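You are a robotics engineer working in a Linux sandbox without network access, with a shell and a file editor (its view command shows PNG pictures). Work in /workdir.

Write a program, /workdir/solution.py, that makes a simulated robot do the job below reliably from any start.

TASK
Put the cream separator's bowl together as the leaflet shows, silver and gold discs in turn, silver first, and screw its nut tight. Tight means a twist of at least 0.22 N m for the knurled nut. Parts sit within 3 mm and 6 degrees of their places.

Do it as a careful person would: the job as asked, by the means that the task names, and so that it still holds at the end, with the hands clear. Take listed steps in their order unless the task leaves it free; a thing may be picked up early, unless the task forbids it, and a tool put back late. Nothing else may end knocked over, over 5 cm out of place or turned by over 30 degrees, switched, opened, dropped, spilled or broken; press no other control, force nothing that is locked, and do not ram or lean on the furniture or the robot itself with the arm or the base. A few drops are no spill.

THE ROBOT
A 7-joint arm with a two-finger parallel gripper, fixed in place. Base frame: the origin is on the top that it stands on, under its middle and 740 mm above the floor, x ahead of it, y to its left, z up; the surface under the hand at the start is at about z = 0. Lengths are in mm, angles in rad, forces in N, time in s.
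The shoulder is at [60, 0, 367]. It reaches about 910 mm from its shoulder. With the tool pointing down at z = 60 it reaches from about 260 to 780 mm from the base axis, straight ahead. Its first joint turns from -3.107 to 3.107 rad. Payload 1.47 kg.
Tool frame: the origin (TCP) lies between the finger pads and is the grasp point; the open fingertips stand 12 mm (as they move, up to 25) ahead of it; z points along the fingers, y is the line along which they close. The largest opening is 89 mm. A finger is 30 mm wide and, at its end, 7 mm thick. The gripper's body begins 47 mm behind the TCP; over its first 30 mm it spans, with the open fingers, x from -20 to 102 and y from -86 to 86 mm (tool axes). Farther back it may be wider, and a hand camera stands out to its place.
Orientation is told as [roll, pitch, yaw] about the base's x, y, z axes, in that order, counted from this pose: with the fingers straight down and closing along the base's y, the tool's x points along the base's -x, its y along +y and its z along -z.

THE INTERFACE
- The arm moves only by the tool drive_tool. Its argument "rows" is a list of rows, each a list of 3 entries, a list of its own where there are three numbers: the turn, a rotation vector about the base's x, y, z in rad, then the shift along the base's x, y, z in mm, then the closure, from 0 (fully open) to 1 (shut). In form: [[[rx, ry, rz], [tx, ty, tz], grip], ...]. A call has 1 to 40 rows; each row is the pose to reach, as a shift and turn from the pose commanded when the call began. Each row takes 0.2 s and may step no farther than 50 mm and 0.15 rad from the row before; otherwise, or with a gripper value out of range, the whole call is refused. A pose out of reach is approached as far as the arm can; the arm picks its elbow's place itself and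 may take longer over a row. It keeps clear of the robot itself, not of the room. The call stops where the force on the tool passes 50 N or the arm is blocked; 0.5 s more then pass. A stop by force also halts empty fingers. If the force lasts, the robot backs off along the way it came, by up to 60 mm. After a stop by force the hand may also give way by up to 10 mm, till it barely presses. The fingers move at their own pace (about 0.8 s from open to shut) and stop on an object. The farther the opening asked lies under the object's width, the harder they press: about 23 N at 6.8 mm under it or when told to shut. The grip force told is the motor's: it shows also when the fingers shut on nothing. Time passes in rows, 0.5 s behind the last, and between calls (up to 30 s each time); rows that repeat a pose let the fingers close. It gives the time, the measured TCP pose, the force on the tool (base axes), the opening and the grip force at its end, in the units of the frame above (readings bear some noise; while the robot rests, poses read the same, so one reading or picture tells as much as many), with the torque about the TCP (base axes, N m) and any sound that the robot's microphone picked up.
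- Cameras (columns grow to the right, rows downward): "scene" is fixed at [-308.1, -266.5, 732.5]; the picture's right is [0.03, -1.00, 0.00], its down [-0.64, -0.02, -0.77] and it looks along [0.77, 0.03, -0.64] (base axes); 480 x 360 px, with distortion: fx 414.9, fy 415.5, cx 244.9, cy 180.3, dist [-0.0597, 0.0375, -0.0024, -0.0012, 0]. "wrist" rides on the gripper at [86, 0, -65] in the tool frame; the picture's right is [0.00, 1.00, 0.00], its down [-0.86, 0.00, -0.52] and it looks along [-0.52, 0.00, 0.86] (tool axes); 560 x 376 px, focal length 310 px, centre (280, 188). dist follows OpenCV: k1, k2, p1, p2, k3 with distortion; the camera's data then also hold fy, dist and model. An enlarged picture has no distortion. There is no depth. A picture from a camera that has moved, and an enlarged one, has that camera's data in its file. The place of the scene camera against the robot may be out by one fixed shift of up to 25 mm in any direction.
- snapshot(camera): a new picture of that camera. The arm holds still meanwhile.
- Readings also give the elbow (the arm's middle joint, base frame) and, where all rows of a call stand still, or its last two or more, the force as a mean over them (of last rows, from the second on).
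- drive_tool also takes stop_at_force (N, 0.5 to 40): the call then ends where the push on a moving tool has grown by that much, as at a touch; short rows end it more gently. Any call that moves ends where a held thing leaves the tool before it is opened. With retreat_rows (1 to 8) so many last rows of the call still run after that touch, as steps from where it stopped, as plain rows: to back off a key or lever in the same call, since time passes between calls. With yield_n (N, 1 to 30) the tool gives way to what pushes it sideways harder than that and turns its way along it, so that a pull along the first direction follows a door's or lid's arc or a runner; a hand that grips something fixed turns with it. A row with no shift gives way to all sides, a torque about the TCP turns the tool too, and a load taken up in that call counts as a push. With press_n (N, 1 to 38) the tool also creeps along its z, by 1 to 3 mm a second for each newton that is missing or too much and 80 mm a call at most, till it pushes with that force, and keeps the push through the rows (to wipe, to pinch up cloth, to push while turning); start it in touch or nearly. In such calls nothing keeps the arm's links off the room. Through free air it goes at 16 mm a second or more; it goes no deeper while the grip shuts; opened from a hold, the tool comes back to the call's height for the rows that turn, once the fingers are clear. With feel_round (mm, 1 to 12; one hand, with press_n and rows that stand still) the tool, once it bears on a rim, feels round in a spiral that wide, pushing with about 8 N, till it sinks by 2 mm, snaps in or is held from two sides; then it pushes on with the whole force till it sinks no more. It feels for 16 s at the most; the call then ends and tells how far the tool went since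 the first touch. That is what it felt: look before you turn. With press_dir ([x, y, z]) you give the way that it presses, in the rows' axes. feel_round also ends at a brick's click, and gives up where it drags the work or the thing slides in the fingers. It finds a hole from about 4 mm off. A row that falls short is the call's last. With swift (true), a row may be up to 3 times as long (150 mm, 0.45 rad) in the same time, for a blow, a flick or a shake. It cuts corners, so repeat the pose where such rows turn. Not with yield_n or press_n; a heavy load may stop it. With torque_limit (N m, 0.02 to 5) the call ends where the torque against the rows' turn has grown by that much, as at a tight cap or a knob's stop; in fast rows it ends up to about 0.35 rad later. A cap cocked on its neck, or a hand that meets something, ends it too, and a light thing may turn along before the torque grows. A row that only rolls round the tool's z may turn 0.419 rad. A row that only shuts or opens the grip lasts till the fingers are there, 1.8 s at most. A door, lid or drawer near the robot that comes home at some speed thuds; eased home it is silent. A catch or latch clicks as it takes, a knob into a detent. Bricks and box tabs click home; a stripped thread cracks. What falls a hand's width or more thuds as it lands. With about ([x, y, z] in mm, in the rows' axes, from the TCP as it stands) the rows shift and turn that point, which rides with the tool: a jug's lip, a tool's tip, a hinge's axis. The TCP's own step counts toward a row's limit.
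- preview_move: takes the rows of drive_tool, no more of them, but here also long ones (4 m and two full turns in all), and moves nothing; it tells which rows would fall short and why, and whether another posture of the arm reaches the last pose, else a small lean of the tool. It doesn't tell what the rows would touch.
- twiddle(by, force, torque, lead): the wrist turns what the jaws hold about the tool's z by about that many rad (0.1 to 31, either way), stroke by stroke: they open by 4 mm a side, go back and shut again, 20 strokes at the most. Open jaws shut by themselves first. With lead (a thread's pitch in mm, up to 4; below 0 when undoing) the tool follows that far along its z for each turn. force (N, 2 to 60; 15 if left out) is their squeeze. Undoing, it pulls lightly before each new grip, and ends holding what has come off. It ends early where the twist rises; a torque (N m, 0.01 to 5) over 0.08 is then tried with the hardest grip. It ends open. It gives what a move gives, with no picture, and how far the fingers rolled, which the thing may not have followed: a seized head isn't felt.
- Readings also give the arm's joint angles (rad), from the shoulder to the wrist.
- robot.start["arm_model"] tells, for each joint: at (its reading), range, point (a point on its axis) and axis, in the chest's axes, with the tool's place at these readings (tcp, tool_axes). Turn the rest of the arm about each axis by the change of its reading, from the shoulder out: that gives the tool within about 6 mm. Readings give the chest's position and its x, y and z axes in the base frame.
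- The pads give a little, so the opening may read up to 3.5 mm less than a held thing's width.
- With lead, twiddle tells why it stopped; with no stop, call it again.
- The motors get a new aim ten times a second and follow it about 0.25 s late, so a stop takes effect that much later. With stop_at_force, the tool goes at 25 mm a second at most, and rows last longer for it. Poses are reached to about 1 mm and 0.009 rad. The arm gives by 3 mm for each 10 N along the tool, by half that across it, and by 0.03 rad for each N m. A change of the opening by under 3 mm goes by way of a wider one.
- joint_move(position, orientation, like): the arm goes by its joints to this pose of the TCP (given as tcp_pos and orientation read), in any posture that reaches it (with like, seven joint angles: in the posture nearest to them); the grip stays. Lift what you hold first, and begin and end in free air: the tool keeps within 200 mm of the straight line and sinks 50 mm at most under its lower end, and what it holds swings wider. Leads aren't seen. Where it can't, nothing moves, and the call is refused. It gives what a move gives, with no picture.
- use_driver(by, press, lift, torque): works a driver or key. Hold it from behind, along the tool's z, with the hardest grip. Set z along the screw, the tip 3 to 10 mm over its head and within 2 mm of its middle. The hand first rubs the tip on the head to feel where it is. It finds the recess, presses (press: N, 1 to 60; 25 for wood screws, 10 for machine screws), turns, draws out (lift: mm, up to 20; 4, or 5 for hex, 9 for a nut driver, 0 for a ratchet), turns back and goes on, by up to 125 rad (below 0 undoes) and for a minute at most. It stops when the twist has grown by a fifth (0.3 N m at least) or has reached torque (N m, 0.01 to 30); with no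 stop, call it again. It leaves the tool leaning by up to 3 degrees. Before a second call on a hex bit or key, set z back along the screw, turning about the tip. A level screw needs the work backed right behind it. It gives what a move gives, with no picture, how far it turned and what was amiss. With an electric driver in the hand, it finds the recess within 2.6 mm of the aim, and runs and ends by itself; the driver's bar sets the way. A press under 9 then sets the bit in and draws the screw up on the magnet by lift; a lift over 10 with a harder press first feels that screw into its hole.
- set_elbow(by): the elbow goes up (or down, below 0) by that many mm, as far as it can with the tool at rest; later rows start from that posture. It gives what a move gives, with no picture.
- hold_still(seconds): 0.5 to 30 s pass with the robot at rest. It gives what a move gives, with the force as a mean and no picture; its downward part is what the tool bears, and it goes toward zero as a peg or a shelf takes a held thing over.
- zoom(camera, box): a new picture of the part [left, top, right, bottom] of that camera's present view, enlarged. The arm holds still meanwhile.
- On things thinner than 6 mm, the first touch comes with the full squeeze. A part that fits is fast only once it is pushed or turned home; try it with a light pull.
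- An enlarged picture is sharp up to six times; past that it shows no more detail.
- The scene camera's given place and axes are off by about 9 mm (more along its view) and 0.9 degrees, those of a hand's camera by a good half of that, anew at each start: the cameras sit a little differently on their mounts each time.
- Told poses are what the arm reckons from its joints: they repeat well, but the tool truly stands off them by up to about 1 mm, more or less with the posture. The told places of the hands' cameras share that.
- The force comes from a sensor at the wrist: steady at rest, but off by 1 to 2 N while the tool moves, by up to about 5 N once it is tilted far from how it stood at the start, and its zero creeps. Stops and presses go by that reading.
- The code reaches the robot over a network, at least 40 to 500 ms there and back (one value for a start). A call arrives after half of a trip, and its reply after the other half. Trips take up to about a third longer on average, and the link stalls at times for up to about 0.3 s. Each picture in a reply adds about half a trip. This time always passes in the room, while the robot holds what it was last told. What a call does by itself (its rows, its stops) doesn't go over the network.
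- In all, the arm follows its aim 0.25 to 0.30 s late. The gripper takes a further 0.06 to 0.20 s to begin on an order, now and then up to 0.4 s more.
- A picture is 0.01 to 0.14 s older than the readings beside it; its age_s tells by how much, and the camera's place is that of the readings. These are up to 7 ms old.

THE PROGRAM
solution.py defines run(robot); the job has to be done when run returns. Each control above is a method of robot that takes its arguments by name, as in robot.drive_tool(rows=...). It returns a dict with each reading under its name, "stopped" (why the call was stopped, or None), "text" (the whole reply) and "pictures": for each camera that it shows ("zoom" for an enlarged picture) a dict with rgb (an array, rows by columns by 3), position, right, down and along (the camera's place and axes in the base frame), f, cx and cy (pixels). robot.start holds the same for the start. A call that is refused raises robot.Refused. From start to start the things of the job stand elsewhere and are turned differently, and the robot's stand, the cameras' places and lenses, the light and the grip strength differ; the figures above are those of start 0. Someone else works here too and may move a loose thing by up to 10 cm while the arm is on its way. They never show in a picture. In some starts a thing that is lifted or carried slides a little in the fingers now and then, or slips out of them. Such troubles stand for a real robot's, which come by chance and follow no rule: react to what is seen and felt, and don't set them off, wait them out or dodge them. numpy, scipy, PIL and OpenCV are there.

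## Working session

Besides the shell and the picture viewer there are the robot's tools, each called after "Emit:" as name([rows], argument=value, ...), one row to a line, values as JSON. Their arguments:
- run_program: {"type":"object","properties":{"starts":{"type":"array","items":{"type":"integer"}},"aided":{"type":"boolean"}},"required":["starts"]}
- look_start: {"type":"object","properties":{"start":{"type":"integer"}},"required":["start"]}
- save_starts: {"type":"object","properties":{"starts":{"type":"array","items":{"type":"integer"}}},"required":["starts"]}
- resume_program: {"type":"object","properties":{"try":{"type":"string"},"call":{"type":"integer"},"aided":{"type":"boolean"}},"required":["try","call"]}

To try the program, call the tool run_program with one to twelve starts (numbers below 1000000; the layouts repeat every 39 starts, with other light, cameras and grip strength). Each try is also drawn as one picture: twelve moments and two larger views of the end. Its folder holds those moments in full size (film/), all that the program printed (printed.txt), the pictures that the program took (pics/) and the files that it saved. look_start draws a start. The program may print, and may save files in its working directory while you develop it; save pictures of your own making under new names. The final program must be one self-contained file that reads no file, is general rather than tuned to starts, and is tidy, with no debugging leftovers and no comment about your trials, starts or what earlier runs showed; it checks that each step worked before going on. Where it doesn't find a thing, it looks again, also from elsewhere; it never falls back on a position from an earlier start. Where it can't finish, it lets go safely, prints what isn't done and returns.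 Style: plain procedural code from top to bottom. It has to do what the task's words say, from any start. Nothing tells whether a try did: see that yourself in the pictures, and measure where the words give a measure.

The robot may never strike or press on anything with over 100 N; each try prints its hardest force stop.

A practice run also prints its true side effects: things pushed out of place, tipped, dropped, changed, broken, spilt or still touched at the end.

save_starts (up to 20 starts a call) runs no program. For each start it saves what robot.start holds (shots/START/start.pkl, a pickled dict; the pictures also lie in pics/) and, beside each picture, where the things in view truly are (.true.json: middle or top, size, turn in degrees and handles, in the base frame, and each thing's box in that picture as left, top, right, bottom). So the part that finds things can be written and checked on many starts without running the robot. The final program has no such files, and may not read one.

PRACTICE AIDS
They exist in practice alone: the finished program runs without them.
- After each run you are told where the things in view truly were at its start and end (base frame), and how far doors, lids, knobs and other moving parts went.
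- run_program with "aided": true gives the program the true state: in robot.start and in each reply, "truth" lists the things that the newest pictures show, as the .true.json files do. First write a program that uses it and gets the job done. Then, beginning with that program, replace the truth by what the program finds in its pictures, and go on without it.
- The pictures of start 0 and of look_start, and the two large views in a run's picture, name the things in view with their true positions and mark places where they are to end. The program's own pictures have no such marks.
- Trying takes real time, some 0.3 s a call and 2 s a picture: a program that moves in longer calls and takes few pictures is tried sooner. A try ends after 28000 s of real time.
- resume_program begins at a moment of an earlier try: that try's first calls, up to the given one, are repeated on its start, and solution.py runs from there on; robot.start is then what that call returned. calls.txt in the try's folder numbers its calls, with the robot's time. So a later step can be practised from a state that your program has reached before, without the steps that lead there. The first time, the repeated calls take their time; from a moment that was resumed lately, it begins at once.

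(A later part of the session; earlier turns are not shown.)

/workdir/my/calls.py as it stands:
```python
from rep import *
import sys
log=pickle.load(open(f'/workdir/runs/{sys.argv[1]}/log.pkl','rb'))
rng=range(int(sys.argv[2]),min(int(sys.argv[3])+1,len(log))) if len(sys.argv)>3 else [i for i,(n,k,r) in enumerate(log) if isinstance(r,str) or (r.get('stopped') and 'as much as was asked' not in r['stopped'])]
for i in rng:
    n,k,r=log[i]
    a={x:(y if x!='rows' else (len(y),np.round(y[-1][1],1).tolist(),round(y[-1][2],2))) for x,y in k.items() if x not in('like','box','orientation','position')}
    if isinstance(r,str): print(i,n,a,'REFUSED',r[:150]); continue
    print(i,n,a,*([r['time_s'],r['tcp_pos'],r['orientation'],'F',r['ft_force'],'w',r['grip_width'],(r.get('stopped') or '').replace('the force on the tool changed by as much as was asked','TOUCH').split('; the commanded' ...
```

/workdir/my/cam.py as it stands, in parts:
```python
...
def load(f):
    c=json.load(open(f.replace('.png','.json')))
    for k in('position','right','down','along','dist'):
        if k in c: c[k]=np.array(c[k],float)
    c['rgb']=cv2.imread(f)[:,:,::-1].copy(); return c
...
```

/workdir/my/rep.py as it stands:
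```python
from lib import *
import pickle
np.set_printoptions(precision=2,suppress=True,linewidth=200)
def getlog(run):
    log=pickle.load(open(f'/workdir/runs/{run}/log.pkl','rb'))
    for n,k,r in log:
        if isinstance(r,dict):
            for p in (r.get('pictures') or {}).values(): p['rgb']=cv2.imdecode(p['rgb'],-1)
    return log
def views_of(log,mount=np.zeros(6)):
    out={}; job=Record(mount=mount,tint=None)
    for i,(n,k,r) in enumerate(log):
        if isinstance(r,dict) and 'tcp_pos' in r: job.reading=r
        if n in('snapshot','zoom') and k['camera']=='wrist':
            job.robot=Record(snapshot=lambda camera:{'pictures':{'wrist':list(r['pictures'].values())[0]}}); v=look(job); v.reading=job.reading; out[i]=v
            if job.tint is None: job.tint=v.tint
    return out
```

Emit:
run_program(starts=[45,100,101,102,103,105,108,111,114,117])

```text
start 45: the program ran to its end; ended at 825 s after 363 calls; force stops 0; side effects: none; picture: runs/022_start45/film.png
truly, at the start (base frame, mm): silver disc middle [415.0, 40.0, 32.0], turned -47.0 degrees; gold disc middle [323.0, 14.0, 32.0], turned -47.0 degrees; silver disc middle [385.0, -51.0, 32.0], turned -47.0 degrees; gold disc middle [446.0, 131.0, 32.0], turned -47.0 degrees; silver disc middle [570.0, 0.0, 32.0], turned -47.0 degrees; gold disc middle [354.0, 105.0, 32.0], turned -47.0 degrees; silver disc middle [446.0, -116.0, 32.0], turned -47.0 degrees; gold disc middle [477.0, -25.0, 32.0], turned -47.0 degrees; silver disc middle [539.0, -91.0, 32.0], turned -47.0 degrees; gold disc middle [508.0, 66.0, 32.0], turned -47.0 degrees; sealing ring middle [718.0, -88.0, 14.0], turned -45.0 degrees; distributor middle [772.0, -254.0, 31.0], turned -142.0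 degrees; necked disc middle [712.0, -384.0, 17.0], turned 117.0 degrees; bowl hood middle [635.0, -167.0, 41.0], turned -60.0 degrees; knurled nut middle [317.0, -289.0, 7.0], turned 55.0 degrees; drying board middle [446.0, 7.0, 22.0], turned -47.0 degrees
truly, at the end (base frame, mm): silver disc middle [415.0, 40.0, 32.0], turned -47.0 degrees; gold disc middle [323.0, 14.0, 32.0], turned -47.0 degrees; silver disc middle [385.0, -51.0, 32.0], turned -47.0 degrees; gold disc middle [446.0, 131.0, 32.0], turned -47.0 degrees; silver disc middle [570.0, 0.0, 32.0], turned -47.0 degrees; gold disc middle [354.0, 105.0, 32.0], turned -47.0 degrees; silver disc middle [446.0, -116.0, 32.0], turned -47.0 degrees; gold disc middle [477.0, -25.0, 32.0], turned -47.0 degrees; silver disc middle [539.0, -91.0, 32.0], turned -47.0 degrees; gold disc middle [508.0, 66.0, 32.0], turned -47.0 degrees; sealing ring middle [586.0, -280.0, 40.0], turned -77.0 degrees; distributor middle [496.0, -422.0, 31.0], turned 171.0 degrees; necked disc middle [712.0, -384.0, 17.0], turned 117.0 degrees; bowl hood middle [635.0, -167.0, 41.0], turned -60.0 degrees; knurled nut middle [317.0, -289.0, 7.0], turned 55.0 degrees
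[362] Stopped: the distributor was not found. Not put on: distributor, silver disc, gold disc, silver disc, gold disc, silver disc, gold disc, silver disc, gold disc, silver disc, gold disc, necked disc, hood, nut.

start 100: the program ran to its end; ended at 619 s after 303 calls; force stops 0; side effects: none; picture: runs/022_start100/film.png
truly, at the start (base frame, mm): silver disc middle [220.0, 676.0, 32.0], turned -74.0 degrees; gold disc middle [126.0, 696.0, 32.0], turned -74.0 degrees; silver disc middle [151.0, 609.0, 32.0], turned -74.0 degrees; gold disc middle [290.0, 742.0, 32.0], turned -74.0 degrees; silver disc middle [339.0, 569.0, 32.0], turned -74.0 degrees; gold disc middle [196.0, 762.0, 32.0], turned -74.0 degrees; silver disc middle [176.0, 523.0, 32.0], turned -74.0 degrees; gold disc middle [245.0, 589.0, 32.0], turned -74.0 degrees; silver disc middle [270.0, 503.0, 32.0], turned -74.0 degrees; gold disc middle [314.0, 656.0, 32.0], turned -74.0 degrees; sealing ring middle [446.0, 363.0, 14.0], turned -87.0 degrees; distributor middle [389.0, 192.0, 31.0], turned -4.0 degrees; necked disc middle [268.0, 193.0, 17.0], turned -160.0 degrees; bowl hood middle [335.0, 355.0, 41.0], turned -100.0 degrees; knurled nut middle [458.0, 560.0, 7.0], turned -51.0 degrees
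truly, at the end (base frame, mm): sealing ring middle [221.0, 340.0, 35.0], turned -64.0 degrees; bowl hood middle [221.0, 340.0, 77.0], turned -98.0 degrees; knurled nut middle [220.0, 340.0, 125.0], turned -44.0 degrees; ring rest middle [447.0, 363.0, 6.0], turned -86.0 degrees; drying board middle [233.0, 633.0, 22.0], turned -74.0 degrees; separator leaflet middle [607.0, 453.0, 133.0], turned -90.0 degrees
[301] The bowl is together and its nut is tight.

start 101: the program ran to its end; ended at 825 s after 384 calls; force stops 0; side effects: none; picture: runs/022_start101/film.png
truly, at the start (base frame, mm): silver disc middle [347.0, 1.0, 32.0], turned -43.0 degrees; gold disc middle [257.0, -30.0, 32.0], turned -43.0 degrees; silver disc middle [322.0, -92.0, 32.0], turned -43.0 degrees; gold disc middle [372.0, 94.0, 32.0], turned -43.0 degrees; silver disc middle [504.0, -29.0, 32.0], turned -43.0 degrees; gold disc middle [282.0, 62.0, 32.0], turned -43.0 degrees; silver disc middle [388.0, -153.0, 32.0], turned -43.0 degrees; gold disc middle [413.0, -60.0, 32.0], turned -43.0 degrees; silver disc middle [479.0, -122.0, 32.0], turned -43.0 degrees; gold disc middle [438.0, 33.0, 32.0], turned -43.0 degrees; sealing ring middle [630.0, -169.0, 14.0], turned -53.0 degrees; distributor middle [818.0, -320.0, 31.0], turned 106.0 degrees; necked disc middle [686.0, -385.0, 17.0], turned 64.0 degrees; bowl hood middle [264.0, -305.0, 41.0], turned -75.0 degrees; knurled nut middle [501.0, 91.0, 7.0], turned 33.0 degrees; drying board middle [380.0, -30.0, 22.0], turned -43.0 degrees
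truly, at the end (base frame, mm): sealing ring middle [517.0, -276.0, 35.0], turned -78.0 degrees; bowl hood middle [517.0, -276.0, 77.0], turned -15.0 degrees; knurled nut middle [516.0, -276.0, 125.0], turned 142.0 degrees; ring rest middle [634.0, -178.0, 6.0], turned -44.0 degrees; drying board middle [380.0, -30.0, 22.0], turned -43.0 degrees; separator leaflet middle [696.0, 85.0, 133.0], turned -45.0 degrees
[382] The bowl is together and its nut is tight.

start 102: the program ran to its end; ended at 682 s after 325 calls; force stops 0; side effects: none; picture: runs/022_start102/film.png
truly, at the start (base frame, mm): silver disc middle [540.0, 413.0, 32.0], turned -130.0 degrees; gold disc middle [504.0, 503.0, 32.0], turned -130.0 degrees; silver disc middle [446.0, 434.0, 32.0], turned -130.0 degrees; gold disc middle [634.0, 393.0, 32.0], turned -130.0 degrees; silver disc middle [518.0, 255.0, 32.0], turned -130.0 degrees; gold disc middle [598.0, 482.0, 32.0], turned -130.0 degrees; silver disc middle [388.0, 365.0, 32.0], turned -130.0 degrees; gold disc middle [482.0, 344.0, 32.0], turned -130.0 degrees; silver disc middle [424.0, 276.0, 32.0], turned -130.0 degrees; gold disc middle [576.0, 324.0, 32.0], turned -130.0 degrees; sealing ring middle [502.0, 44.0, 14.0], turned -135.0 degrees; distributor middle [237.0, 20.0, 31.0], turned -5.0 degrees; necked disc middle [295.0, -137.0, 17.0], turned -129.0 degrees; bowl hood middle [412.0, 99.0, 41.0], turned -138.0 degrees; knurled nut middle [759.0, 249.0, 7.0], turned -137.0 degrees; drying board middle [511.0, 379.0, 22.0], turned -130.0 degrees
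truly, at the end (base frame, mm): sealing ring middle [326.0, 156.0, 35.0], turned -72.0 degrees; bowl hood middle [325.0, 156.0, 77.0], turned -114.0 degrees; knurled nut middle [325.0, 156.0, 125.0], turned 108.0 degrees; ring rest middle [502.0, 44.0, 6.0], turned -135.0 degrees; drying board middle [511.0, 379.0, 22.0], turned -130.0 degrees
[323] The bowl is together and its nut is tight.

start 103: the program ran to its end; ended at 1193 s after 513 calls; force stops 0; side effects: none; picture: runs/022_start103/film.png
truly, at the start (base frame, mm): silver disc middle [323.0, -61.0, 32.0], turned -31.0 degrees; gold disc middle [241.0, -110.0, 32.0], turned -31.0 degrees; silver disc middle [317.0, -157.0, 32.0], turned -31.0 degrees; gold disc middle [329.0, 35.0, 32.0], turned -31.0 degrees; silver disc middle [483.0, -59.0, 32.0], turned -31.0 degrees; gold disc middle [246.0, -14.0, 32.0], turned -31.0 degrees; silver disc middle [394.0, -204.0, 32.0], turned -31.0 degrees; gold disc middle [400.0, -108.0, 32.0], turned -31.0 degrees; silver disc middle [477.0, -155.0, 32.0], turned -31.0 degrees; gold disc middle [406.0, -12.0, 32.0], turned -31.0 degrees; sealing ring middle [664.0, -159.0, 14.0], turned -48.0 degrees; distributor middle [684.0, -313.0, 31.0], turned -149.0 degrees; necked disc middle [832.0, -243.0, 17.0], turned -108.0 degrees; bowl hood middle [743.0, -394.0, 41.0], turned -87.0 degrees; knurled nut middle [575.0, -2.0, 7.0], turned 133.0 degrees; separator leaflet middle [721.0, 62.0, 133.0], turned -46.0 degrees
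truly, at the end (base frame, mm): sealing ring middle [552.0, -311.0, 35.0], turned -77.0 degrees; bowl hood middle [552.0, -311.0, 77.0], turned -150.0 degrees; knurled nut middle [552.0, -311.0, 125.0], turned 114.0 degrees; ring rest middle [663.0, -159.0, 6.0], turned -49.0 degrees; drying board middle [362.0, -85.0, 22.0], turned -31.0 degrees; separator leaflet middle [721.0, 62.0, 133.0], turned -46.0 degrees
[511] The bowl is together and its nut is tight.

start 105: the program ran to its end; ended at 627 s after 299 calls; force stops 0; side effects: none; picture: runs/022_start105/film.png
truly, at the start (base frame, mm): silver disc middle [694.0, 276.0, 32.0], turned -130.0 degrees; gold disc middle [658.0, 365.0, 32.0], turned -130.0 degrees; silver disc middle [600.0, 296.0, 32.0], turned -130.0 degrees; gold disc middle [788.0, 255.0, 32.0], turned -130.0 degrees; silver disc middle [672.0, 118.0, 32.0], turned -130.0 degrees; gold disc middle [752.0, 344.0, 32.0], turned -130.0 degrees; silver disc middle [542.0, 227.0, 32.0], turned -130.0 degrees; gold disc middle [636.0, 207.0, 32.0], turned -130.0 degrees; silver disc middle [578.0, 138.0, 32.0], turned -130.0 degrees; gold disc middle [730.0, 186.0, 32.0], turned -130.0 degrees; sealing ring middle [583.0, -46.0, 14.0], turned -135.0 degrees; distributor middle [429.0, -197.0, 31.0], turned -60.0 degrees; necked disc middle [356.0, -93.0, 17.0], turned 49.0 degrees; bowl hood middle [509.0, 45.0, 41.0], turned -19.0 degrees; knurled nut middle [433.0, 359.0, 7.0], turned 176.0 degrees; ring rest middle [583.0, -46.0, 6.0], turned -135.0 degrees
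truly, at the end (base frame, mm): sealing ring middle [395.0, 85.0, 35.0], turned -94.0 degrees; bowl hood middle [396.0, 84.0, 77.0], turned -19.0 degrees; knurled nut middle [396.0, 85.0, 125.0], turned 156.0 degrees; ring rest middle [584.0, -46.0, 6.0], turned -135.0 degrees; drying board middle [665.0, 241.0, 22.0], turned -130.0 degrees
[297] The bowl is together and its nut is tight.

start 108: the program ran to its end; ended at 594 s after 299 calls; force stops 0; side effects: none; picture: runs/022_start108/film.png
truly, at the start (base frame, mm): silver disc middle [252.0, 697.0, 32.0], turned -100.0 degrees; gold disc middle [176.0, 755.0, 32.0], turned -100.0 degrees; silver disc middle [161.0, 667.0, 32.0], turned -100.0 degrees; gold disc middle [344.0, 727.0, 32.0], turned -100.0 degrees; silver disc middle [313.0, 549.0, 32.0], turned -100.0 degrees; gold disc middle [268.0, 785.0, 32.0], turned -100.0 degrees; silver disc middle [146.0, 578.0, 32.0], turned -100.0 degrees; gold disc middle [237.0, 608.0, 32.0], turned -100.0 degrees; silver disc middle [222.0, 519.0, 32.0], turned -100.0 degrees; gold disc middle [329.0, 638.0, 32.0], turned -100.0 degrees; sealing ring middle [428.0, 355.0, 14.0], turned -82.0 degrees; distributor middle [476.0, 150.0, 31.0], turned -180.0 degrees; necked disc middle [260.0, 186.0, 17.0], turned 46.0 degrees; bowl hood middle [314.0, 361.0, 41.0], turned -77.0 degrees; knurled nut middle [440.0, 592.0, 7.0], turned -128.0 degrees; ring rest middle [428.0, 355.0, 6.0], turned -82.0 degrees
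truly, at the end (base frame, mm): sealing ring middle [220.0, 340.0, 35.0], turned -39.0 degrees; bowl hood middle [219.0, 340.0, 77.0], turned -58.0 degrees; knurled nut middle [220.0, 340.0, 125.0], turned -119.0 degrees; ring rest middle [428.0, 354.0, 6.0], turned -81.0 degrees; drying board middle [245.0, 652.0, 22.0], turned -100.0 degrees; separator leaflet middle [599.0, 480.0, 133.0], turned -90.0 degrees
[297] The bowl is together and its nut is tight.

start 111: the program ran to its end; ended at 613 s after 303 calls; force stops 0; side effects: none; picture: runs/022_start111/film.png
truly, at the start (base frame, mm): silver disc middle [272.0, 678.0, 32.0], turned -93.0 degrees; gold disc middle [189.0, 727.0, 32.0], turned -93.0 degrees; silver disc middle [185.0, 637.0, 32.0], turned -93.0 degrees; gold disc middle [359.0, 719.0, 32.0], turned -93.0 degrees; silver disc middle [351.0, 539.0, 32.0], turned -93.0 degrees; gold disc middle [276.0, 768.0, 32.0], turned -93.0 degrees; silver disc middle [181.0, 547.0, 32.0], turned -93.0 degrees; gold disc middle [268.0, 588.0, 32.0], turned -93.0 degrees; silver disc middle [264.0, 498.0, 32.0], turned -93.0 degrees; gold disc middle [355.0, 629.0, 32.0], turned -93.0 degrees; sealing ring middle [430.0, 332.0, 14.0], turned -80.0 degrees; distributor middle [389.0, 151.0, 31.0], turned 39.0 degrees; necked disc middle [221.0, 236.0, 17.0], turned 86.0 degrees; bowl hood middle [309.0, 380.0, 41.0], turned -67.0 degrees; knurled nut middle [445.0, 534.0, 7.0], turned -157.0 degrees
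truly, at the end (base frame, mm): sealing ring middle [220.0, 339.0, 35.0], turned -18.0 degrees; bowl hood middle [221.0, 340.0, 77.0], turned -69.0 degrees; knurled nut middle [220.0, 340.0, 125.0], turned -153.0 degrees; ring rest middle [430.0, 332.0, 6.0], turned -80.0 degrees; drying board middle [270.0, 633.0, 22.0], turned -93.0 degrees
[301] The bowl is together and its nut is tight.

start 114: the program ran to its end; ended at 754 s after 356 calls; force stops 0; side effects: none; picture: runs/022_start114/film.png
truly, at the start (base frame, mm): silver disc middle [603.0, 382.0, 32.0], turned -128.0 degrees; gold disc middle [564.0, 470.0, 32.0], turned -128.0 degrees; silver disc middle [508.0, 400.0, 32.0], turned -128.0 degrees; gold disc middle [697.0, 365.0, 32.0], turned -128.0 degrees; silver disc middle [586.0, 224.0, 32.0], turned -128.0 degrees; gold disc middle [658.0, 453.0, 32.0], turned -128.0 degrees; silver disc middle [452.0, 329.0, 32.0], turned -128.0 degrees; gold disc middle [547.0, 312.0, 32.0], turned -128.0 degrees; silver disc middle [491.0, 241.0, 32.0], turned -128.0 degrees; gold disc middle [642.0, 294.0, 32.0], turned -128.0 degrees; sealing ring middle [584.0, -38.0, 14.0], turned -131.0 degrees; distributor middle [485.0, -192.0, 31.0], turned 81.0 degrees; necked disc middle [283.0, 15.0, 17.0], turned -163.0 degrees; bowl hood middle [487.0, 23.0, 41.0], turned -31.0 degrees; knurled nut middle [764.0, 200.0, 7.0], turned 164.0 degrees; drying board middle [575.0, 347.0, 22.0], turned -128.0 degrees
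truly, at the end (base frame, mm): sealing ring middle [397.0, 85.0, 35.0], turned -103.0 degrees; bowl hood middle [396.0, 85.0, 77.0], turned -9.0 degrees; knurled nut middle [396.0, 85.0, 125.0], turned -128.0 degrees; ring rest middle [583.0, -37.0, 6.0], turned -132.0 degrees; drying board middle [575.0, 347.0, 22.0], turned -128.0 degrees
[354] The bowl is together and its nut is tight.

start 117: the program ran to its end; ended at 622 s after 309 calls; force stops 0; side effects: none; picture: runs/022_start117/film.png
truly, at the start (base frame, mm): silver disc middle [251.0, -134.0, 32.0], turned -52.0 degrees; gold disc middle [156.0, -150.0, 32.0], turned -52.0 degrees; silver disc middle [211.0, -221.0, 32.0], turned -52.0 degrees; gold disc middle [290.0, -46.0, 32.0], turned -52.0 degrees; silver disc middle [400.0, -189.0, 32.0], turned -52.0 degrees; gold disc middle [196.0, -62.0, 32.0], turned -52.0 degrees; silver disc middle [266.0, -292.0, 32.0], turned -52.0 degrees; gold disc middle [306.0, -205.0, 32.0], turned -52.0 degrees; silver disc middle [361.0, -276.0, 32.0], turned -52.0 degrees; gold disc middle [345.0, -117.0, 32.0], turned -52.0 degrees; sealing ring middle [594.0, -109.0, 14.0], turned -45.0 degrees; distributor middle [772.0, -220.0, 31.0], turned 140.0 degrees; necked disc middle [669.0, -338.0, 17.0], turned -52.0 degrees; bowl hood middle [592.0, -258.0, 41.0], turned 51.0 degrees; knurled nut middle [366.0, 9.0, 7.0], turned 141.0 degrees; separator leaflet middle [650.0, 56.0, 133.0], turned -45.0 degrees
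truly, at the end (base frame, mm): sealing ring middle [481.0, -311.0, 35.0], turned -80.0 degrees; bowl hood middle [480.0, -311.0, 77.0], turned 42.0 degrees; knurled nut middle [481.0, -311.0, 125.0], turned 99.0 degrees; drying board middle [278.0, -169.0, 22.0], turned -52.0 degrees; ring rest middle [593.0, -110.0, 6.0], turned -45.0 degrees; separator leaflet middle [650.0, 56.0, 133.0], turned -45.0 degrees
[307] The bowl is together and its nut is tight.
```

```bash
cd /workdir/my; head -48 ../runs/022_start45/out.txt | cut -c1-170; python sumr.py 022_start1 | cut -c1-150
```

```text
[14] mount [ 0.7  1.5  1.6 -3.2  8.3  2.3] base [ 588.7 -279.    -0. ] 15 37.8
[17]    doubtful ring [721. -91.  12.] 0.48
[17]    found ring [720. -88.  13.] 0.82
[21] pick ring at [719.9 -87.4  12. ] cost 7.7 depth 0.0 grasp (2, -8, 6, 0.66) z [ 0.61  0.   -0.79]
[23]    close [0.5 1.7 0. ] 0.65 shown 0.73
[25]    short 0.5 width 7.2 F [0.0, 0.1, 0.2]
[29]    held moved [ 0.5  0.4 -1.3] tilt [-0.017  0.058 -0.01 ] 0.69
[30]    spindle [ 0.5 -0.9  0. ] 0.17
[33]    reached 53.3 of 47.5 F [-0.2, 0.0, 0.2] w 7.2 stopped in row 26: the force o
[34]    reached 53.5 of 47.5 F [-0.2, -0.1, 0.1] w 7.2 stopped in row 4: the force on
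[35]    reached 52.2 of 47.5 F [-1.3, 1.0, 1.5] w 7.2 stopped in row 4: the force on
[38]    seat [-0.9  1.   4.5] tilt [-0.04  -0.069] 0.77
[42]    doubtful distributor [ 775. -255.    0.] 0.45
[42]    found distributor [ 772. -254.    0.] 0.68
[46] pick distributor at [ 772.7 -253.9   -0. ] cost 0.9 depth 0.0 grasp (50, 0, 10, 0.66) z [ 0.61  0.   -0.79]
[48]    close [0.5 1.9 0. ] 0.69 shown 1.00
[50]    short 1.2 width 21.9 F [0.3, -0.1, 0.4]
[54]    held moved [ 1.4  0.2 -1.4] tilt [-0.006 -0.003 -0.004] 0.77
[55]    spindle [-0.6 -0.3  0. ] 0.39
[58]    reached 127.5 of 39.5 F [-0.2, -0.1, 0.3] w 21.9 stopped in row 4: the force on
[59]    reached 127.4 of 39.5 F [-0.2, 0.2, 0.5] w 21.9 stopped in row 4: the force on
[60]    reached 127.3 of 39.5 F [0.0, -0.1, 0.3] w 21.9 stopped in row 5: the force on
[63]    held moved [-0.5  1.  -0.5] tilt [ 0.011 -0.025  0.009] 0.73
[64]    spindle [-0.8 -0.2  0. ] 0.39
[67]    reached 127.8 of 39.5 F [-0.2, 0.0, 0.6] w 21.9 stopped in row 4: the force on
[68]    reached 127.8 of 39.5 F [0.0, 0.0, 0.2] w 21.9 stopped in row 4: the force on
[69]    reached 127.5 of 39.5 F [-0.3, 0.2, 0.5] w 21.9 stopped in row 4: the force on
[72]    held moved [-0.1 -0.6 -0.8] tilt [0.01  0.012 0.007] 0.78
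[73]    spindle [-0.8 -0.1  0. ] 0.41
[76]    reached 128.0 of 39.5 F [-0.3, -0.1, 0.4] w 21.9 stopped in row 5: the force on
[77]    reached 128.0 of 39.5 F [0.1, 0.1, 0.4] w 21.9 stopped in row 4: the force on
[78]    reached 128.0 of 39.5 F [-0.7, 0.3, 0.5] w 21.9 stopped in row 4: the force on
[82]    held moved [ 0.   0.6 -0.2] tilt [ 0.004 -0.004  0.003] 0.77
[82] set down at [ 440. -390.    0.] cost 1.3 z [ 0.63 -0.02 -0.78] axis [ 0.   -0.01  1.  ]
[84]    lowest 2.0 w 21.9 stopped in row 13: the force on the tool changed 
[84] LEFT distributor [ 440. -390.    2.] 21.9 stopped in row 13: the force on the tool changed by as much as was asked; the commanded pose now lies on the row's line, as
[93]    examine distributor [ 440. -390.   32.] (array([ 437.9, -391.2,   32.5]), array([0.04, 0.02, 1.  ]), 0.54)
[101]    examine distributor [ 436. -393.   32.] (array([ 437.3, -391.8,   33.1]), array([-0., -0.,  1.]), 0.61)
[113]    examine distributor [300. -12.  32.] (array([324.3,  16.5,  44.1]), array([0.22, 0.32, 0.92]), 0.44)
[119]    examine distributor [324.  16.  44.] (array([324.8,  15.6,  42.8]), array([0.08, 0.31, 0.95]), 0.34)
[131]    examine distributor [  31. -173.   32.] (array([  -7. , -160.1,   54. ]), array([-0.19,  0.98,  0.11]), 0.29)
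[139]    examine distributor [ 412. -644.   32.] (array([ 452.3, -686.3,   26.9]), array([-0.64,  0.67, -0.38]), 0.29)
[145]    examine distributor [-100. -170.   32.] (array([-102.7, -157.4,   62.6]), array([ 0.05, -0.96, -0.26]), 0.37)
[152]    way 57.4 6.6 [2.8]
[155]    examine distributor [ 495. -493.   32.] None
[155]    way 40.3 4.8 [0.9]
[164]    examine distributor [ 439. -400.   32.] (array([ 437.3, -391.8,   33.4]), array([0., 0., 1.]), 0.63)
[167]    doubtful nut [ 317. -296.    0.] 0.21
== 022_start100 [10] mount [-0.4 -0.8  6.9 -7.3  4.8  0.9] base [220.7 339.7  -0. ] 15 22.9
   [278] pick nut at [458.5 558.2   0. ] cost 0.4 depth 0.0 grasp
   [286]    held moved [ 4.9  0.5 -0.1] tilt [-0.055  0.001  0.001] 0.75
   [291]    pull [220.5, 334.0, 162.8] [0.1, 0.2, -1.2] 
   [294]    nut on [219.3, 338.6, 155.9] [223.7 342.2 128.7] [-3.7, -0.2, 5.1] 32.4 
   OK
== 022_start101 [18] mount [-3.8  3.6 -7.2  1.9  5.6  1.8] base [ 515.4 -276.3   -0. ] 15 47.3
   [58] pick silver disc at [ 478.9 -122.6   24.2] cost 4.0 depth
   [65] LEFT silver disc [ 522. -219.  142.] 0.0 stopped in row 4: the held thing left the tool; the commanded pose is now the measured one
   [75]    examine silver disc [ 522. -219.   24.] None
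   [83]    examine silver disc [ 611. -141.   23.] (array([ 615.5, -136.5,   16.5]), array([-0.19,  0.18,  0.96]), 0.95)
   [86] pick silver disc at [ 617.  -138.     7.9] cost 12.5 dept
   [92] LEFT silver disc [ 618. -138.   26.] 0.0 stopped in row 6: the held thing left the tool; the commanded pose is now the measured one
   [101]    examine silver disc [ 617. -137.   24.] (array([ 603.7, -136.9,   15.5]), array([-0.16,  0.16,  0.97]), 0.97)
   [104] pick silver disc at [ 605.  -138.2    6.8] cost 12.6 dep
   [114] set down at [ 478.9 -122.6   24.2] cost 1.3 z [-0.2   0.   -0.98] axis [-0.04  0.02  1.  ]
   [116]    lowest 23.8 w 60.0 stopped in row 13: the force on the tool changed
   [116] LEFT silver disc [ 480. -123.   25.] 60.0 stopped in row 13: the force on the tool changed by as much as was asked; the commanded pose now li
   [125]    examine silver disc [ 480. -123.   24.] (array([ 476.9, -122.7,   32.8]), array([0., 0., 1.]), 0.98)
   [128] pick silver disc at [ 477.2 -122.9   24.2] cost 4.0 dept
   [143]    seat [ 0.   3.1 11.2] tilt [ 0.018 -0.044] 0.72
   [143] LEFT silver disc [ 515. -276.   44.] 72.0 None
   [152]    examine silver disc [ 515. -276.   67.] (array([ 515.9, -275.6,   53. ]), array([0., 0., 1.]), 0.91)
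   [345] pick hood at [ 262.8 -305.3   -0. ] cost 1.5 depth 0.0 g
   [360]    seat [ 0.3  1.1 -3.1] tilt [ 0.006 -0.021] 0.88
   OK
== 022_start102 [12] mount [ 0.2  2.8 -6.8 -9.3 -4.2  3.2] base [326.  156.3  -0. ] 15 27.3
   [280] pick nut at [759.1 249.8   0. ] cost 7.1 depth 0.0 grasp
   [290] set down at [590. 150.   0.] cost 0.9 z [ 0.2   0.   -0.98] axis [ 0.03 -0.05  1.  ]
   [292]    lowest -0.3 w 34.0 stopped in row 14: the force on the tool changed
   [292] LEFT nut [591. 150.   1.] 34.0 stopped in row 14: the force on the tool changed by as much as was asked; the commanded pose now lies on the r
   [301]    examine nut [591. 150.  24.] (array([590.5, 149.2,   9.3]), array([-0.01, -0.01, -1.  ]), 0.98)
   OK
== 022_start103 [2]    way 6.6 3.8 [0.]
   [13] mount [-0.7 -1.7  7.5  4.6 -5.9  8.9] base [ 552.  -310.9   -0. ] 15 34.1
   [243] pick necked disc at [ 831.4 -242.9   -0. ] cost 1.0 dept
   [256]    examine necked disc [ 831. -243.   27.] (array([ 858.9, -289.2,   31.5]), array([-0.15,  0.87,  0.48]), 0.26)
   [266]    examine necked disc [ 856. -305.   27.] (array([ 867.1, -313.6,   15. ]), array([ 0.02, -0.01,  1.  ]), 0.78)
   [269] pick necked disc at [ 866.8 -313.4   -0. ] cost 121.8 depth 0.0 grasp (31, -7, 6, 0.9) z [ 0.78  0.   -0.62]
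   [272]    short 17.9 width 45.1 F [1.8, -1.4, 0.6]
   [281]    examine necked disc [ 867. -313.   27.] (array([ 867. , -313.4,   14.9]), array([-0.01,  0.  ,  1.  ]), 0.95)
   [285] pick necked disc at [ 867.1 -313.4    0. ] cost 136.3 depth 0.0 grasp (31, 0, 4, -0.7) z [-0.64  0.   -0.76]
   [297]    examine necked disc [ 867. -313.   27.] (array([ 867.1, -313.7,   14.6]), array([-0.,  0.,  1.]), 0.95)
   [301] pick necked disc at [ 866.8 -313.3   -0. ] cost 170.6 depth 0.0 grasp (30, -4, 7, 0.66) z [ 0.61  0.   -0.79]
   [312]    examine necked disc [ 867. -313.   27.] (array([ 866.9, -313.4,   15.3]), array([-0.01, -0.  ,  1.  ]), 0.95)
   [314] REFUSED joint_move it found no way there; nothing moved
   [317] pick necked disc at [ 866.2 -313.1   -0. ] cost 189.9 depth 0.0 grasp (30, -4, 7, 0.66) z [ 0.61  0.   -0.79]
   [329]    examine necked disc [ 866. -313.   27.] (array([ 866.8, -313.6,   15.6]), array([ 0.01, -0.01,  1.  ]), 0.85)
   [332] pick necked disc at [ 866.5 -312.6   -0. ] cost 139.8 depth 0.0 grasp (31, 7, 6, -0.7) z [-0.64  0.   -0.76]
   [343]    examine necked disc [ 867. -313.   27.] (array([ 866.8, -313.6,   15.4]), array([ 0.01, -0.01,  1.  ]), 0.88)
   [347] pick necked disc at [ 866.3 -312.9   -0. ] cost 209.9 depth 0.0 grasp (30, -4, 7, 0.66) z [ 0.61  0.   -0.79]
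   [359]    examine necked disc [ 866. -313.   27.] (array([ 866.7, -313.5,   15.5]), array([-0., -0.,  1.]), 0.91)
   [363] pick necked disc at [ 866.8 -313.3   -0. ] cost 230.6 depth 0.0 grasp (30, -4, 7, 0.66) z [ 0.61  0.   -0.79]
   [375]    examine necked disc [ 867. -313.   27.] (array([ 866.8, -313.6,   15. ]), array([-0., -0.,  1.]), 0.93)
   [379] pick necked disc at [ 866.3 -312.9   -0. ] cost 249.9 depth 0.0 grasp (30, -4, 7, 0.66) z [ 0.61  0.   -0.79]
   [391]    examine necked disc [ 866. -313.   27.] (array([ 866.9, -313.5,   15.6]), array([ 0.  , -0.01,  1.  ]), 0.9)
   [395] pick necked disc at [ 866.7 -313.2   -0. ] cost 270.5 depth 0.0 grasp (30, -4, 7, 0.66) z [ 0.61  0.   -0.79]
   [405]    examine necked disc [ 867. -313.   27.] (array([ 866.6, -313.4,   15.1]), array([-0., -0.,  1.]), 0.93)
   [409] pick necked disc at [ 866.3 -313.    -0. ] cost 273.0 depth 0.0 grasp (31, -7, 6, 1.1) z [ 0.89  0.   -0.45]
   [411] REFUSED joint_move it found no way there; nothing moved
   [422]    examine necked disc [ 866. -313.   27.] (array([ 867.1, -313.4,   14.9]), array([ 0.01, -0.  ,  1.  ]), 0.88)
   [424] REFUSED joint_move it found no way there; nothing moved
   [427] pick necked disc at [ 866.5 -312.8   -0. ] cost 149.6 depth 0.0 grasp (31, -7, 6, 1.2) z [ 0.93  0.   -0.36]
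   [431]    short 4.8 width 27.7 F [2.8, -1.6, 3.6]
   [436] set down at [ 290. -330.    0.] cost 2.4 z [ 0.93  0.   -0.36] axis [ 0.   -0.01  1.  ]
   [438]    lowest -1.2 w 27.7 stopped in row 13: the force on the tool changed
   [438] LEFT necked disc [ 290. -330.   -1.] 27.7 stopped in row 13: the force on the tool changed by as much as was asked; the commanded pose now li
   [448]    examine necked disc [ 290. -330.   27.] (array([ 289.3, -330.4,   18.2]), array([-0.01, -0.01,  1.  ]), 0.78)
   [488] pick nut at [574.7  -1.8   0. ] cost 0.4 depth 0.0 grasp
   [501]    pull [550.2, -310.7, 159.3] [0.4, 0.8, -0.5] 
   [504]    nut on [551.1, -308.7, 152.7] [ 551.4 -309.5  126.6] [1.9, 2.6, 4.7] 32.5 
   OK
== 022_start105 [10] mount [-3.7  1.2 -0.1 -7.1  5.2 -2.1] base [396.4  85.2  -0. ] 15 26.4
   OK
== 022_start108 [10] mount [ 3.7  6.9 -8.2  5.  -4.6 -4.3] base [220.  339.8  -0. ] 15 20.0
   OK
== 022_start111 [10] mount [ 1.9 -0.9  2.  -1.5 -3.  10.7] base [219.4 340.2  -0. ] 15 19.6
   [278] pick nut at [444.8 533.5   0. ] cost 0.1 depth 0.0 grasp
   [287]    spindle [ 0.7 -1.2  0. ] 0.22
   [291]    pull [219.5, 337.5, 159.4] [-0.1, -0.2, -0.9] 
   [294]    nut on [217.7, 339.0, 152.6] [219.3 339.9 126.6] [2.7, 2.3, 4.6] 32.4 
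   OK
== 022_start114 [18] mount [ 2.8 -3.5 -3.1 -1.  -1.5 -7.4] base [395.   85.1  -0. ] 15 43.8
   [286] pick nut at [762.9 200.1   0. ] cost 6.2 depth 0.0 grasp
   [288]    close [-0.1  0.   0. ] 0.02 shown 1.00
   [298]    examine nut [763. 200.  24.] None
   [308]    examine nut [749. 282.  20.] (array([748.9, 284. ,   6.8]), array([-0.02,  0.01, -1.  ]), 0.91)
   [312] pick nut at [749.4 283.9   0. ] cost 8.0 depth 0.0 grasp
   [321] set down at [ 470. -120.    0.] cost 1.4 z [ 0.3  -0.   -0.95] axis [-0.04  0.02  1.  ]
   [323]    lowest 0.2 w 32.4 stopped in row 13: the force on the tool changed 
   [323] LEFT nut [ 470. -120.    1.] 32.4 stopped in row 13: the force on the tool changed by as much as was asked; the commanded pose now lies on th
   [332]    examine nut [ 470. -120.   24.] (array([ 468.8, -120. ,    8.4]), array([-0.01, -0.01, -1.  ]), 0.87)
   OK
== 022_start117 [16] mount [-1.  -4.1  4.1  0.6 -1.3  6.6] base [ 479.7 -310.    -0. ] 15 36.2
   [284] pick nut at [365.1   9.7   0. ] cost 2.9 depth 0.0 grasp
   [297]    pull [478.0, -308.8, 157.3] [0.2, 0.0, -0.7] 
   [300]    nut on [480.2, -307.5, 151.2] [ 479.8 -309.8  125.4] [3.3, 1.0, 3.1] 32.4 
   OK
```

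```bash
cd /workdir/my; python - <<'E'
import pickle,numpy as np
for run in ('022_start45','022_start100','022_start117','021_start59'):
    L=pickle.load(open(f'/workdir/runs/{run}/log.pkl','rb'))
    print(run)
    for n in ('snapshot','zoom'):
        r=[l[2] for l in L if l[0]==n][0]
        p=list(r['pictures'].values())[0]; print('  ',n,{k:(np.round(v,3).tolist() if not isinstance(v,str) and v is not None else v) for k,v in p.items() if k!='rgb'})
    print('  ages',[l[2]['pictures']['wrist'].get('age_s') for l in L if l[0]=='snapshot'][:12])
L=pickle.load(open(f'/workdir/runs/022_start45/log.pkl','rb')); print(L[2][2]['text']); print(L[1][2]['text'])
E
python calls.py 022_start45 0 36 | cut -c1-200
```

```text
022_start45
   snapshot {'position': [539.7, -12.9, 520.2], 'right': [0.958, -0.286, -0.002], 'down': [-0.286, -0.958, 0.003], 'along': [-0.002, -0.002, -1.0], 'f': 309.9, 'cx': 280.0, 'cy': 188.0, 'age_s': 0.045}
   zoom {'position': [548.4, -240.4, 268.3], 'right': [-0.992, -0.125, 0.007], 'down': [-0.125, 0.985, -0.119], 'along': [0.008, -0.119, -0.993], 'f': 844.4, 'cx': 465.7, 'cy': 294.5, 'age_s': 0.016}
  ages [0.045, 0.023, 0.023, 0.03, 0.031, 0.043, 0.017, 0.04, 0.022, 0.014, 0.027, 0.029]
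022_start100
   snapshot {'position': [168.4, 467.4, 519.8], 'right': [0.616, 0.788, 0.001], 'down': [0.788, -0.616, 0.003], 'along': [0.003, -0.001, -1.0], 'f': 309.9, 'cx': 280.0, 'cy': 188.0, 'age_s': 0.035}
   zoom {'position': [231.2, 394.7, 267.3], 'right': [-0.871, -0.492, -0.001], 'down': [-0.488, 0.864, -0.121], 'along': [0.06, -0.105, -0.993], 'f': 814.8, 'cx': 115.2, 'cy': 294.5, 'age_s': 0.029}
  ages [0.035, 0.033, 0.044, 0.041, 0.042, 0.03, 0.038, 0.025, 0.016, 0.027, 0.027, 0.031]
022_start117
   snapshot {'position': [384.0, -292.1, 520.0], 'right': [0.547, -0.837, -0.002], 'down': [-0.837, -0.547, 0.004], 'along': [-0.005, -0.001, -1.0], 'f': 309.9, 'cx': 280.0, 'cy': 188.0, 'age_s': 0.034}
   zoom {'position': [449.3, -357.7, 267.4], 'right': [0.989, 0.145, 0.001], 'down': [0.144, -0.983, -0.117], 'along': [-0.016, 0.116, -0.993], 'f': 835.6, 'cx': 104.3, 'cy': 267.8, 'age_s': 0.039}
  ages [0.034, 0.041, 0.041, 0.032, 0.037, 0.035, 0.037, 0.027, 0.038, 0.023, 0.043, 0.036]
021_start59
   snapshot {'position': [489.7, -214.0, 519.6], 'right': [0.479, -0.878, -0.003], 'down': [-0.878, -0.479, 0.004], 'along': [-0.005, 0.001, -1.0], 'f': 309.9, 'cx': 280.0, 'cy': 188.0, 'age_s': 0.047}
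   zoom {'position': [511.0, -269.4, 267.0], 'right': [-0.999, -0.048, -0.001], 'down': [-0.048, 0.992, -0.113], 'along': [0.007, -0.113, -0.994], 'f': 798.7, 'cx': 445.5, 'cy': 258.2, 'age_s': 0.038}
  ages [0.047, 0.031, 0.048, 0.035, 0.042, 0.04, 0.047, 0.037, 0.041, 0.046, 0.04, 0.04]
taken
time_s: 5.6
tcp_pos: [527.8, -52.2, 420.2]
orientation: [-0.002, 0.541, -1.86]
ft_force: [-0.3, -0.2, 0.3]
moment: [0.03, 0.0, 0.01]
grip_width: 88.8
grasp_force: 0.1
joint angles: [-0.447, -0.042, 0.079, 1.897, 0.555, 1.368, -1.787]
elbow: [98.1, -13.1, 661.9]
chest position: [0.1, -0.0, 367.0]
chest axes: [[1.0, 0.0, 0.0], [0.0, 1.0, 0.0], [0.0, 0.0, 1.0]]
0 start {} 0.0 [457.2, -71.6, 368.6] [-0.005, 0.007, 0.003] F [0.0, 0.0, 0.0] w 88.8  
1 joint_move {} 5.6 [527.8, -52.2, 420.2] [-0.002, 0.541, -1.86] F [-0.3, -0.2, 0.3] w 88.8  
2 snapshot {'camera': 'wrist'} 
3 joint_move {} 13.2 [524.0, 23.3, 419.9] [0.002, 0.541, 1.976] F [-0.3, 0.1, 0.2] w 88.8  
4 snapshot {'camera': 'wrist'} 
5 joint_move {} 17.4 [443.0, 25.6, 380.1] [0.002, 0.543, 1.978] F [0.1, 0.1, 0.2] w 88.8  
6 snapshot {'camera': 'wrist'} 
7 joint_move {} 21.5 [439.9, -35.2, 420.1] [-0.002, 0.539, 2.002] F [0.1, 0.0, 0.0] w 88.8  
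8 snapshot {'camera': 'wrist'} 
9 joint_move {} 27.0 [556.9, -258.6, 219.8] [0.003, 0.537, 2.569] F [0.3, 0.5, 0.1] w 88.8  
10 snapshot {'camera': 'wrist'} 
11 joint_move {} 31.9 [557.1, -258.2, 420.9] [-0.002, 0.541, 2.561] F [0.2, -0.2, 0.4] w 88.8  
12 snapshot {'camera': 'wrist'} 
13 joint_move {} 37.8 [681.3, -83.5, 419.7] [-0.002, 0.536, 2.912] F [-0.2, -0.1, 0.2] w 88.8  
14 snapshot {'camera': 'wrist'} 
15 joint_move {} 43.1 [686.4, -103.9, 216.5] [0.0, 0.658, 2.047] F [-0.3, 0.1, 0.1] w 88.8  
16 drive_tool {'rows': (2, [0.0, 0.0, 0.0], 0.0)} 44.5 [686.3, -104.1, 216.2] [0.0, 0.658, 2.047] F [0.0, 0.0, 0.2] w 88.8  
17 snapshot {'camera': 'wrist'} 
18 drive_tool {'rows': (2, [0.0, 0.0, 0.0], 0.0)} 46.7 [686.3, -104.1, 216.2] [0.0, 0.658, 2.047] F [-0.2, 0.0, 0.2] w 88.8  
19 joint_move {} 48.1 [685.9, -100.3, 216.3] [0.0, 0.658, 2.047] F [-0.1, 0.1, -0.1] w 88.8  
20 drive_tool {'rows': (2, [0.0, 0.0, 0.0], 0.0)} 49.5 [685.9, -100.5, 216.3] [0.0, 0.658, 2.047] F [-0.1, 0.0, 0.1] w 88.8  
21 snapshot {'camera': 'wrist'} 
22 drive_tool {'rows': (7, [2.6, -5.2, -141.3], 0.75)} 52.6 [687.7, -105.8, 74.0] [-0.004, 0.661, 2.227] F [-0.2, 0.1, 0.1] w 22.5  
23 snapshot {'camera': 'wrist'} 
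24 drive_tool {'rows': (11, [1.3, 1.8, -41.0], 0.75), 'stop_at_force': 4} 56.5 [689.5, -103.7, 33.5] [0.007, 0.662, 2.225] F [-0.2, 0.3, 0.3] w 22.5  
25 drive_tool {'rows': (2, [0.0, 0.0, 0.0], 1.0)} 58.2 [689.5, -103.6, 33.7] [0.007, 0.662, 2.225] F [0.0, 0.1, 0.2] w 7.2  
26 drive_tool {'rows': (7, [0.0, 0.0, 25.0], 1.0), 'stop_at_force': 12} 60.6 [689.6, -103.9, 58.5] [0.007, 0.662, 2.225] F [-0.1, 0.1, 0.0] w 7.2  
27 drive_tool {'rows': (7, [-0.1, 0.3, 105.2], 1.0)} 63.0 [689.9, -103.3, 163.7] [0.007, 0.662, 2.225] F [-0.1, 0.2, 0.3] w 7.2  
28 drive_tool {'rows': (7, [-145.6, -109.7, 0.0], 1.0)} 65.4 [544.0, -213.4, 164.0] [0.009, 0.663, 1.7] F [0.0, 0.0, 0.3] w 7.2  
29 snapshot {'camera': 'wrist'} 
30 zoom {'camera': 'wrist'} 
31 drive_tool {'rows': (4, [10.9, -67.0, -7.6], 1.0)} 68.5 [555.2, -280.6, 156.0] [0.077, 0.637, 1.74] F [0.1, -0.3, 0.0] w 7.2  
32 drive_tool {'rows': (2, [-0.3, 0.2, -2.6], 1.0)} 69.9 [554.8, -279.9, 153.6] [0.075, 0.642, 1.745] F [0.0, 0.1, -0.1] w 7.2  
33 drive_tool {'rows': (26, [0.0, 0.0, -83.8], 1.0), 'stop_at_force': 5} 76.0 [554.7, -279.0, 75.2] [0.061, 0.644, 1.74] F [-0.2, 0.0, 0.2] w 7.2 stopped in row 26: TOUCH 
34 drive_tool {'rows': (4, [-0.0, 0.0, -5.8], 1.0), 'stop_at_force': 7} 77.7 [554.9, -279.0, 75.3] [0.056, 0.648, 1.74] F [-0.2, -0.1, 0.1] w 7.2 stopped in row 4: TOUCH 
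35 drive_tool {'rows': (4, [-0.0, -0.0, -6.0], 1.0), 'stop_at_force': 9} 79.5 [555.7, -278.7, 73.5] [0.042, 0.651, 1.733] F [-1.3, 1.0, 1.5] w 7.2 stopped in row 4: TOUCH 
36 drive_tool {'rows': (2, [0.0, 0.0, 0.0], 0.84)} 81.0 [555.8, -278.7, 73.5] [0.042, 0.651, 1.733] F [-0.5, 0.0, 0.5] w 14.1  
```

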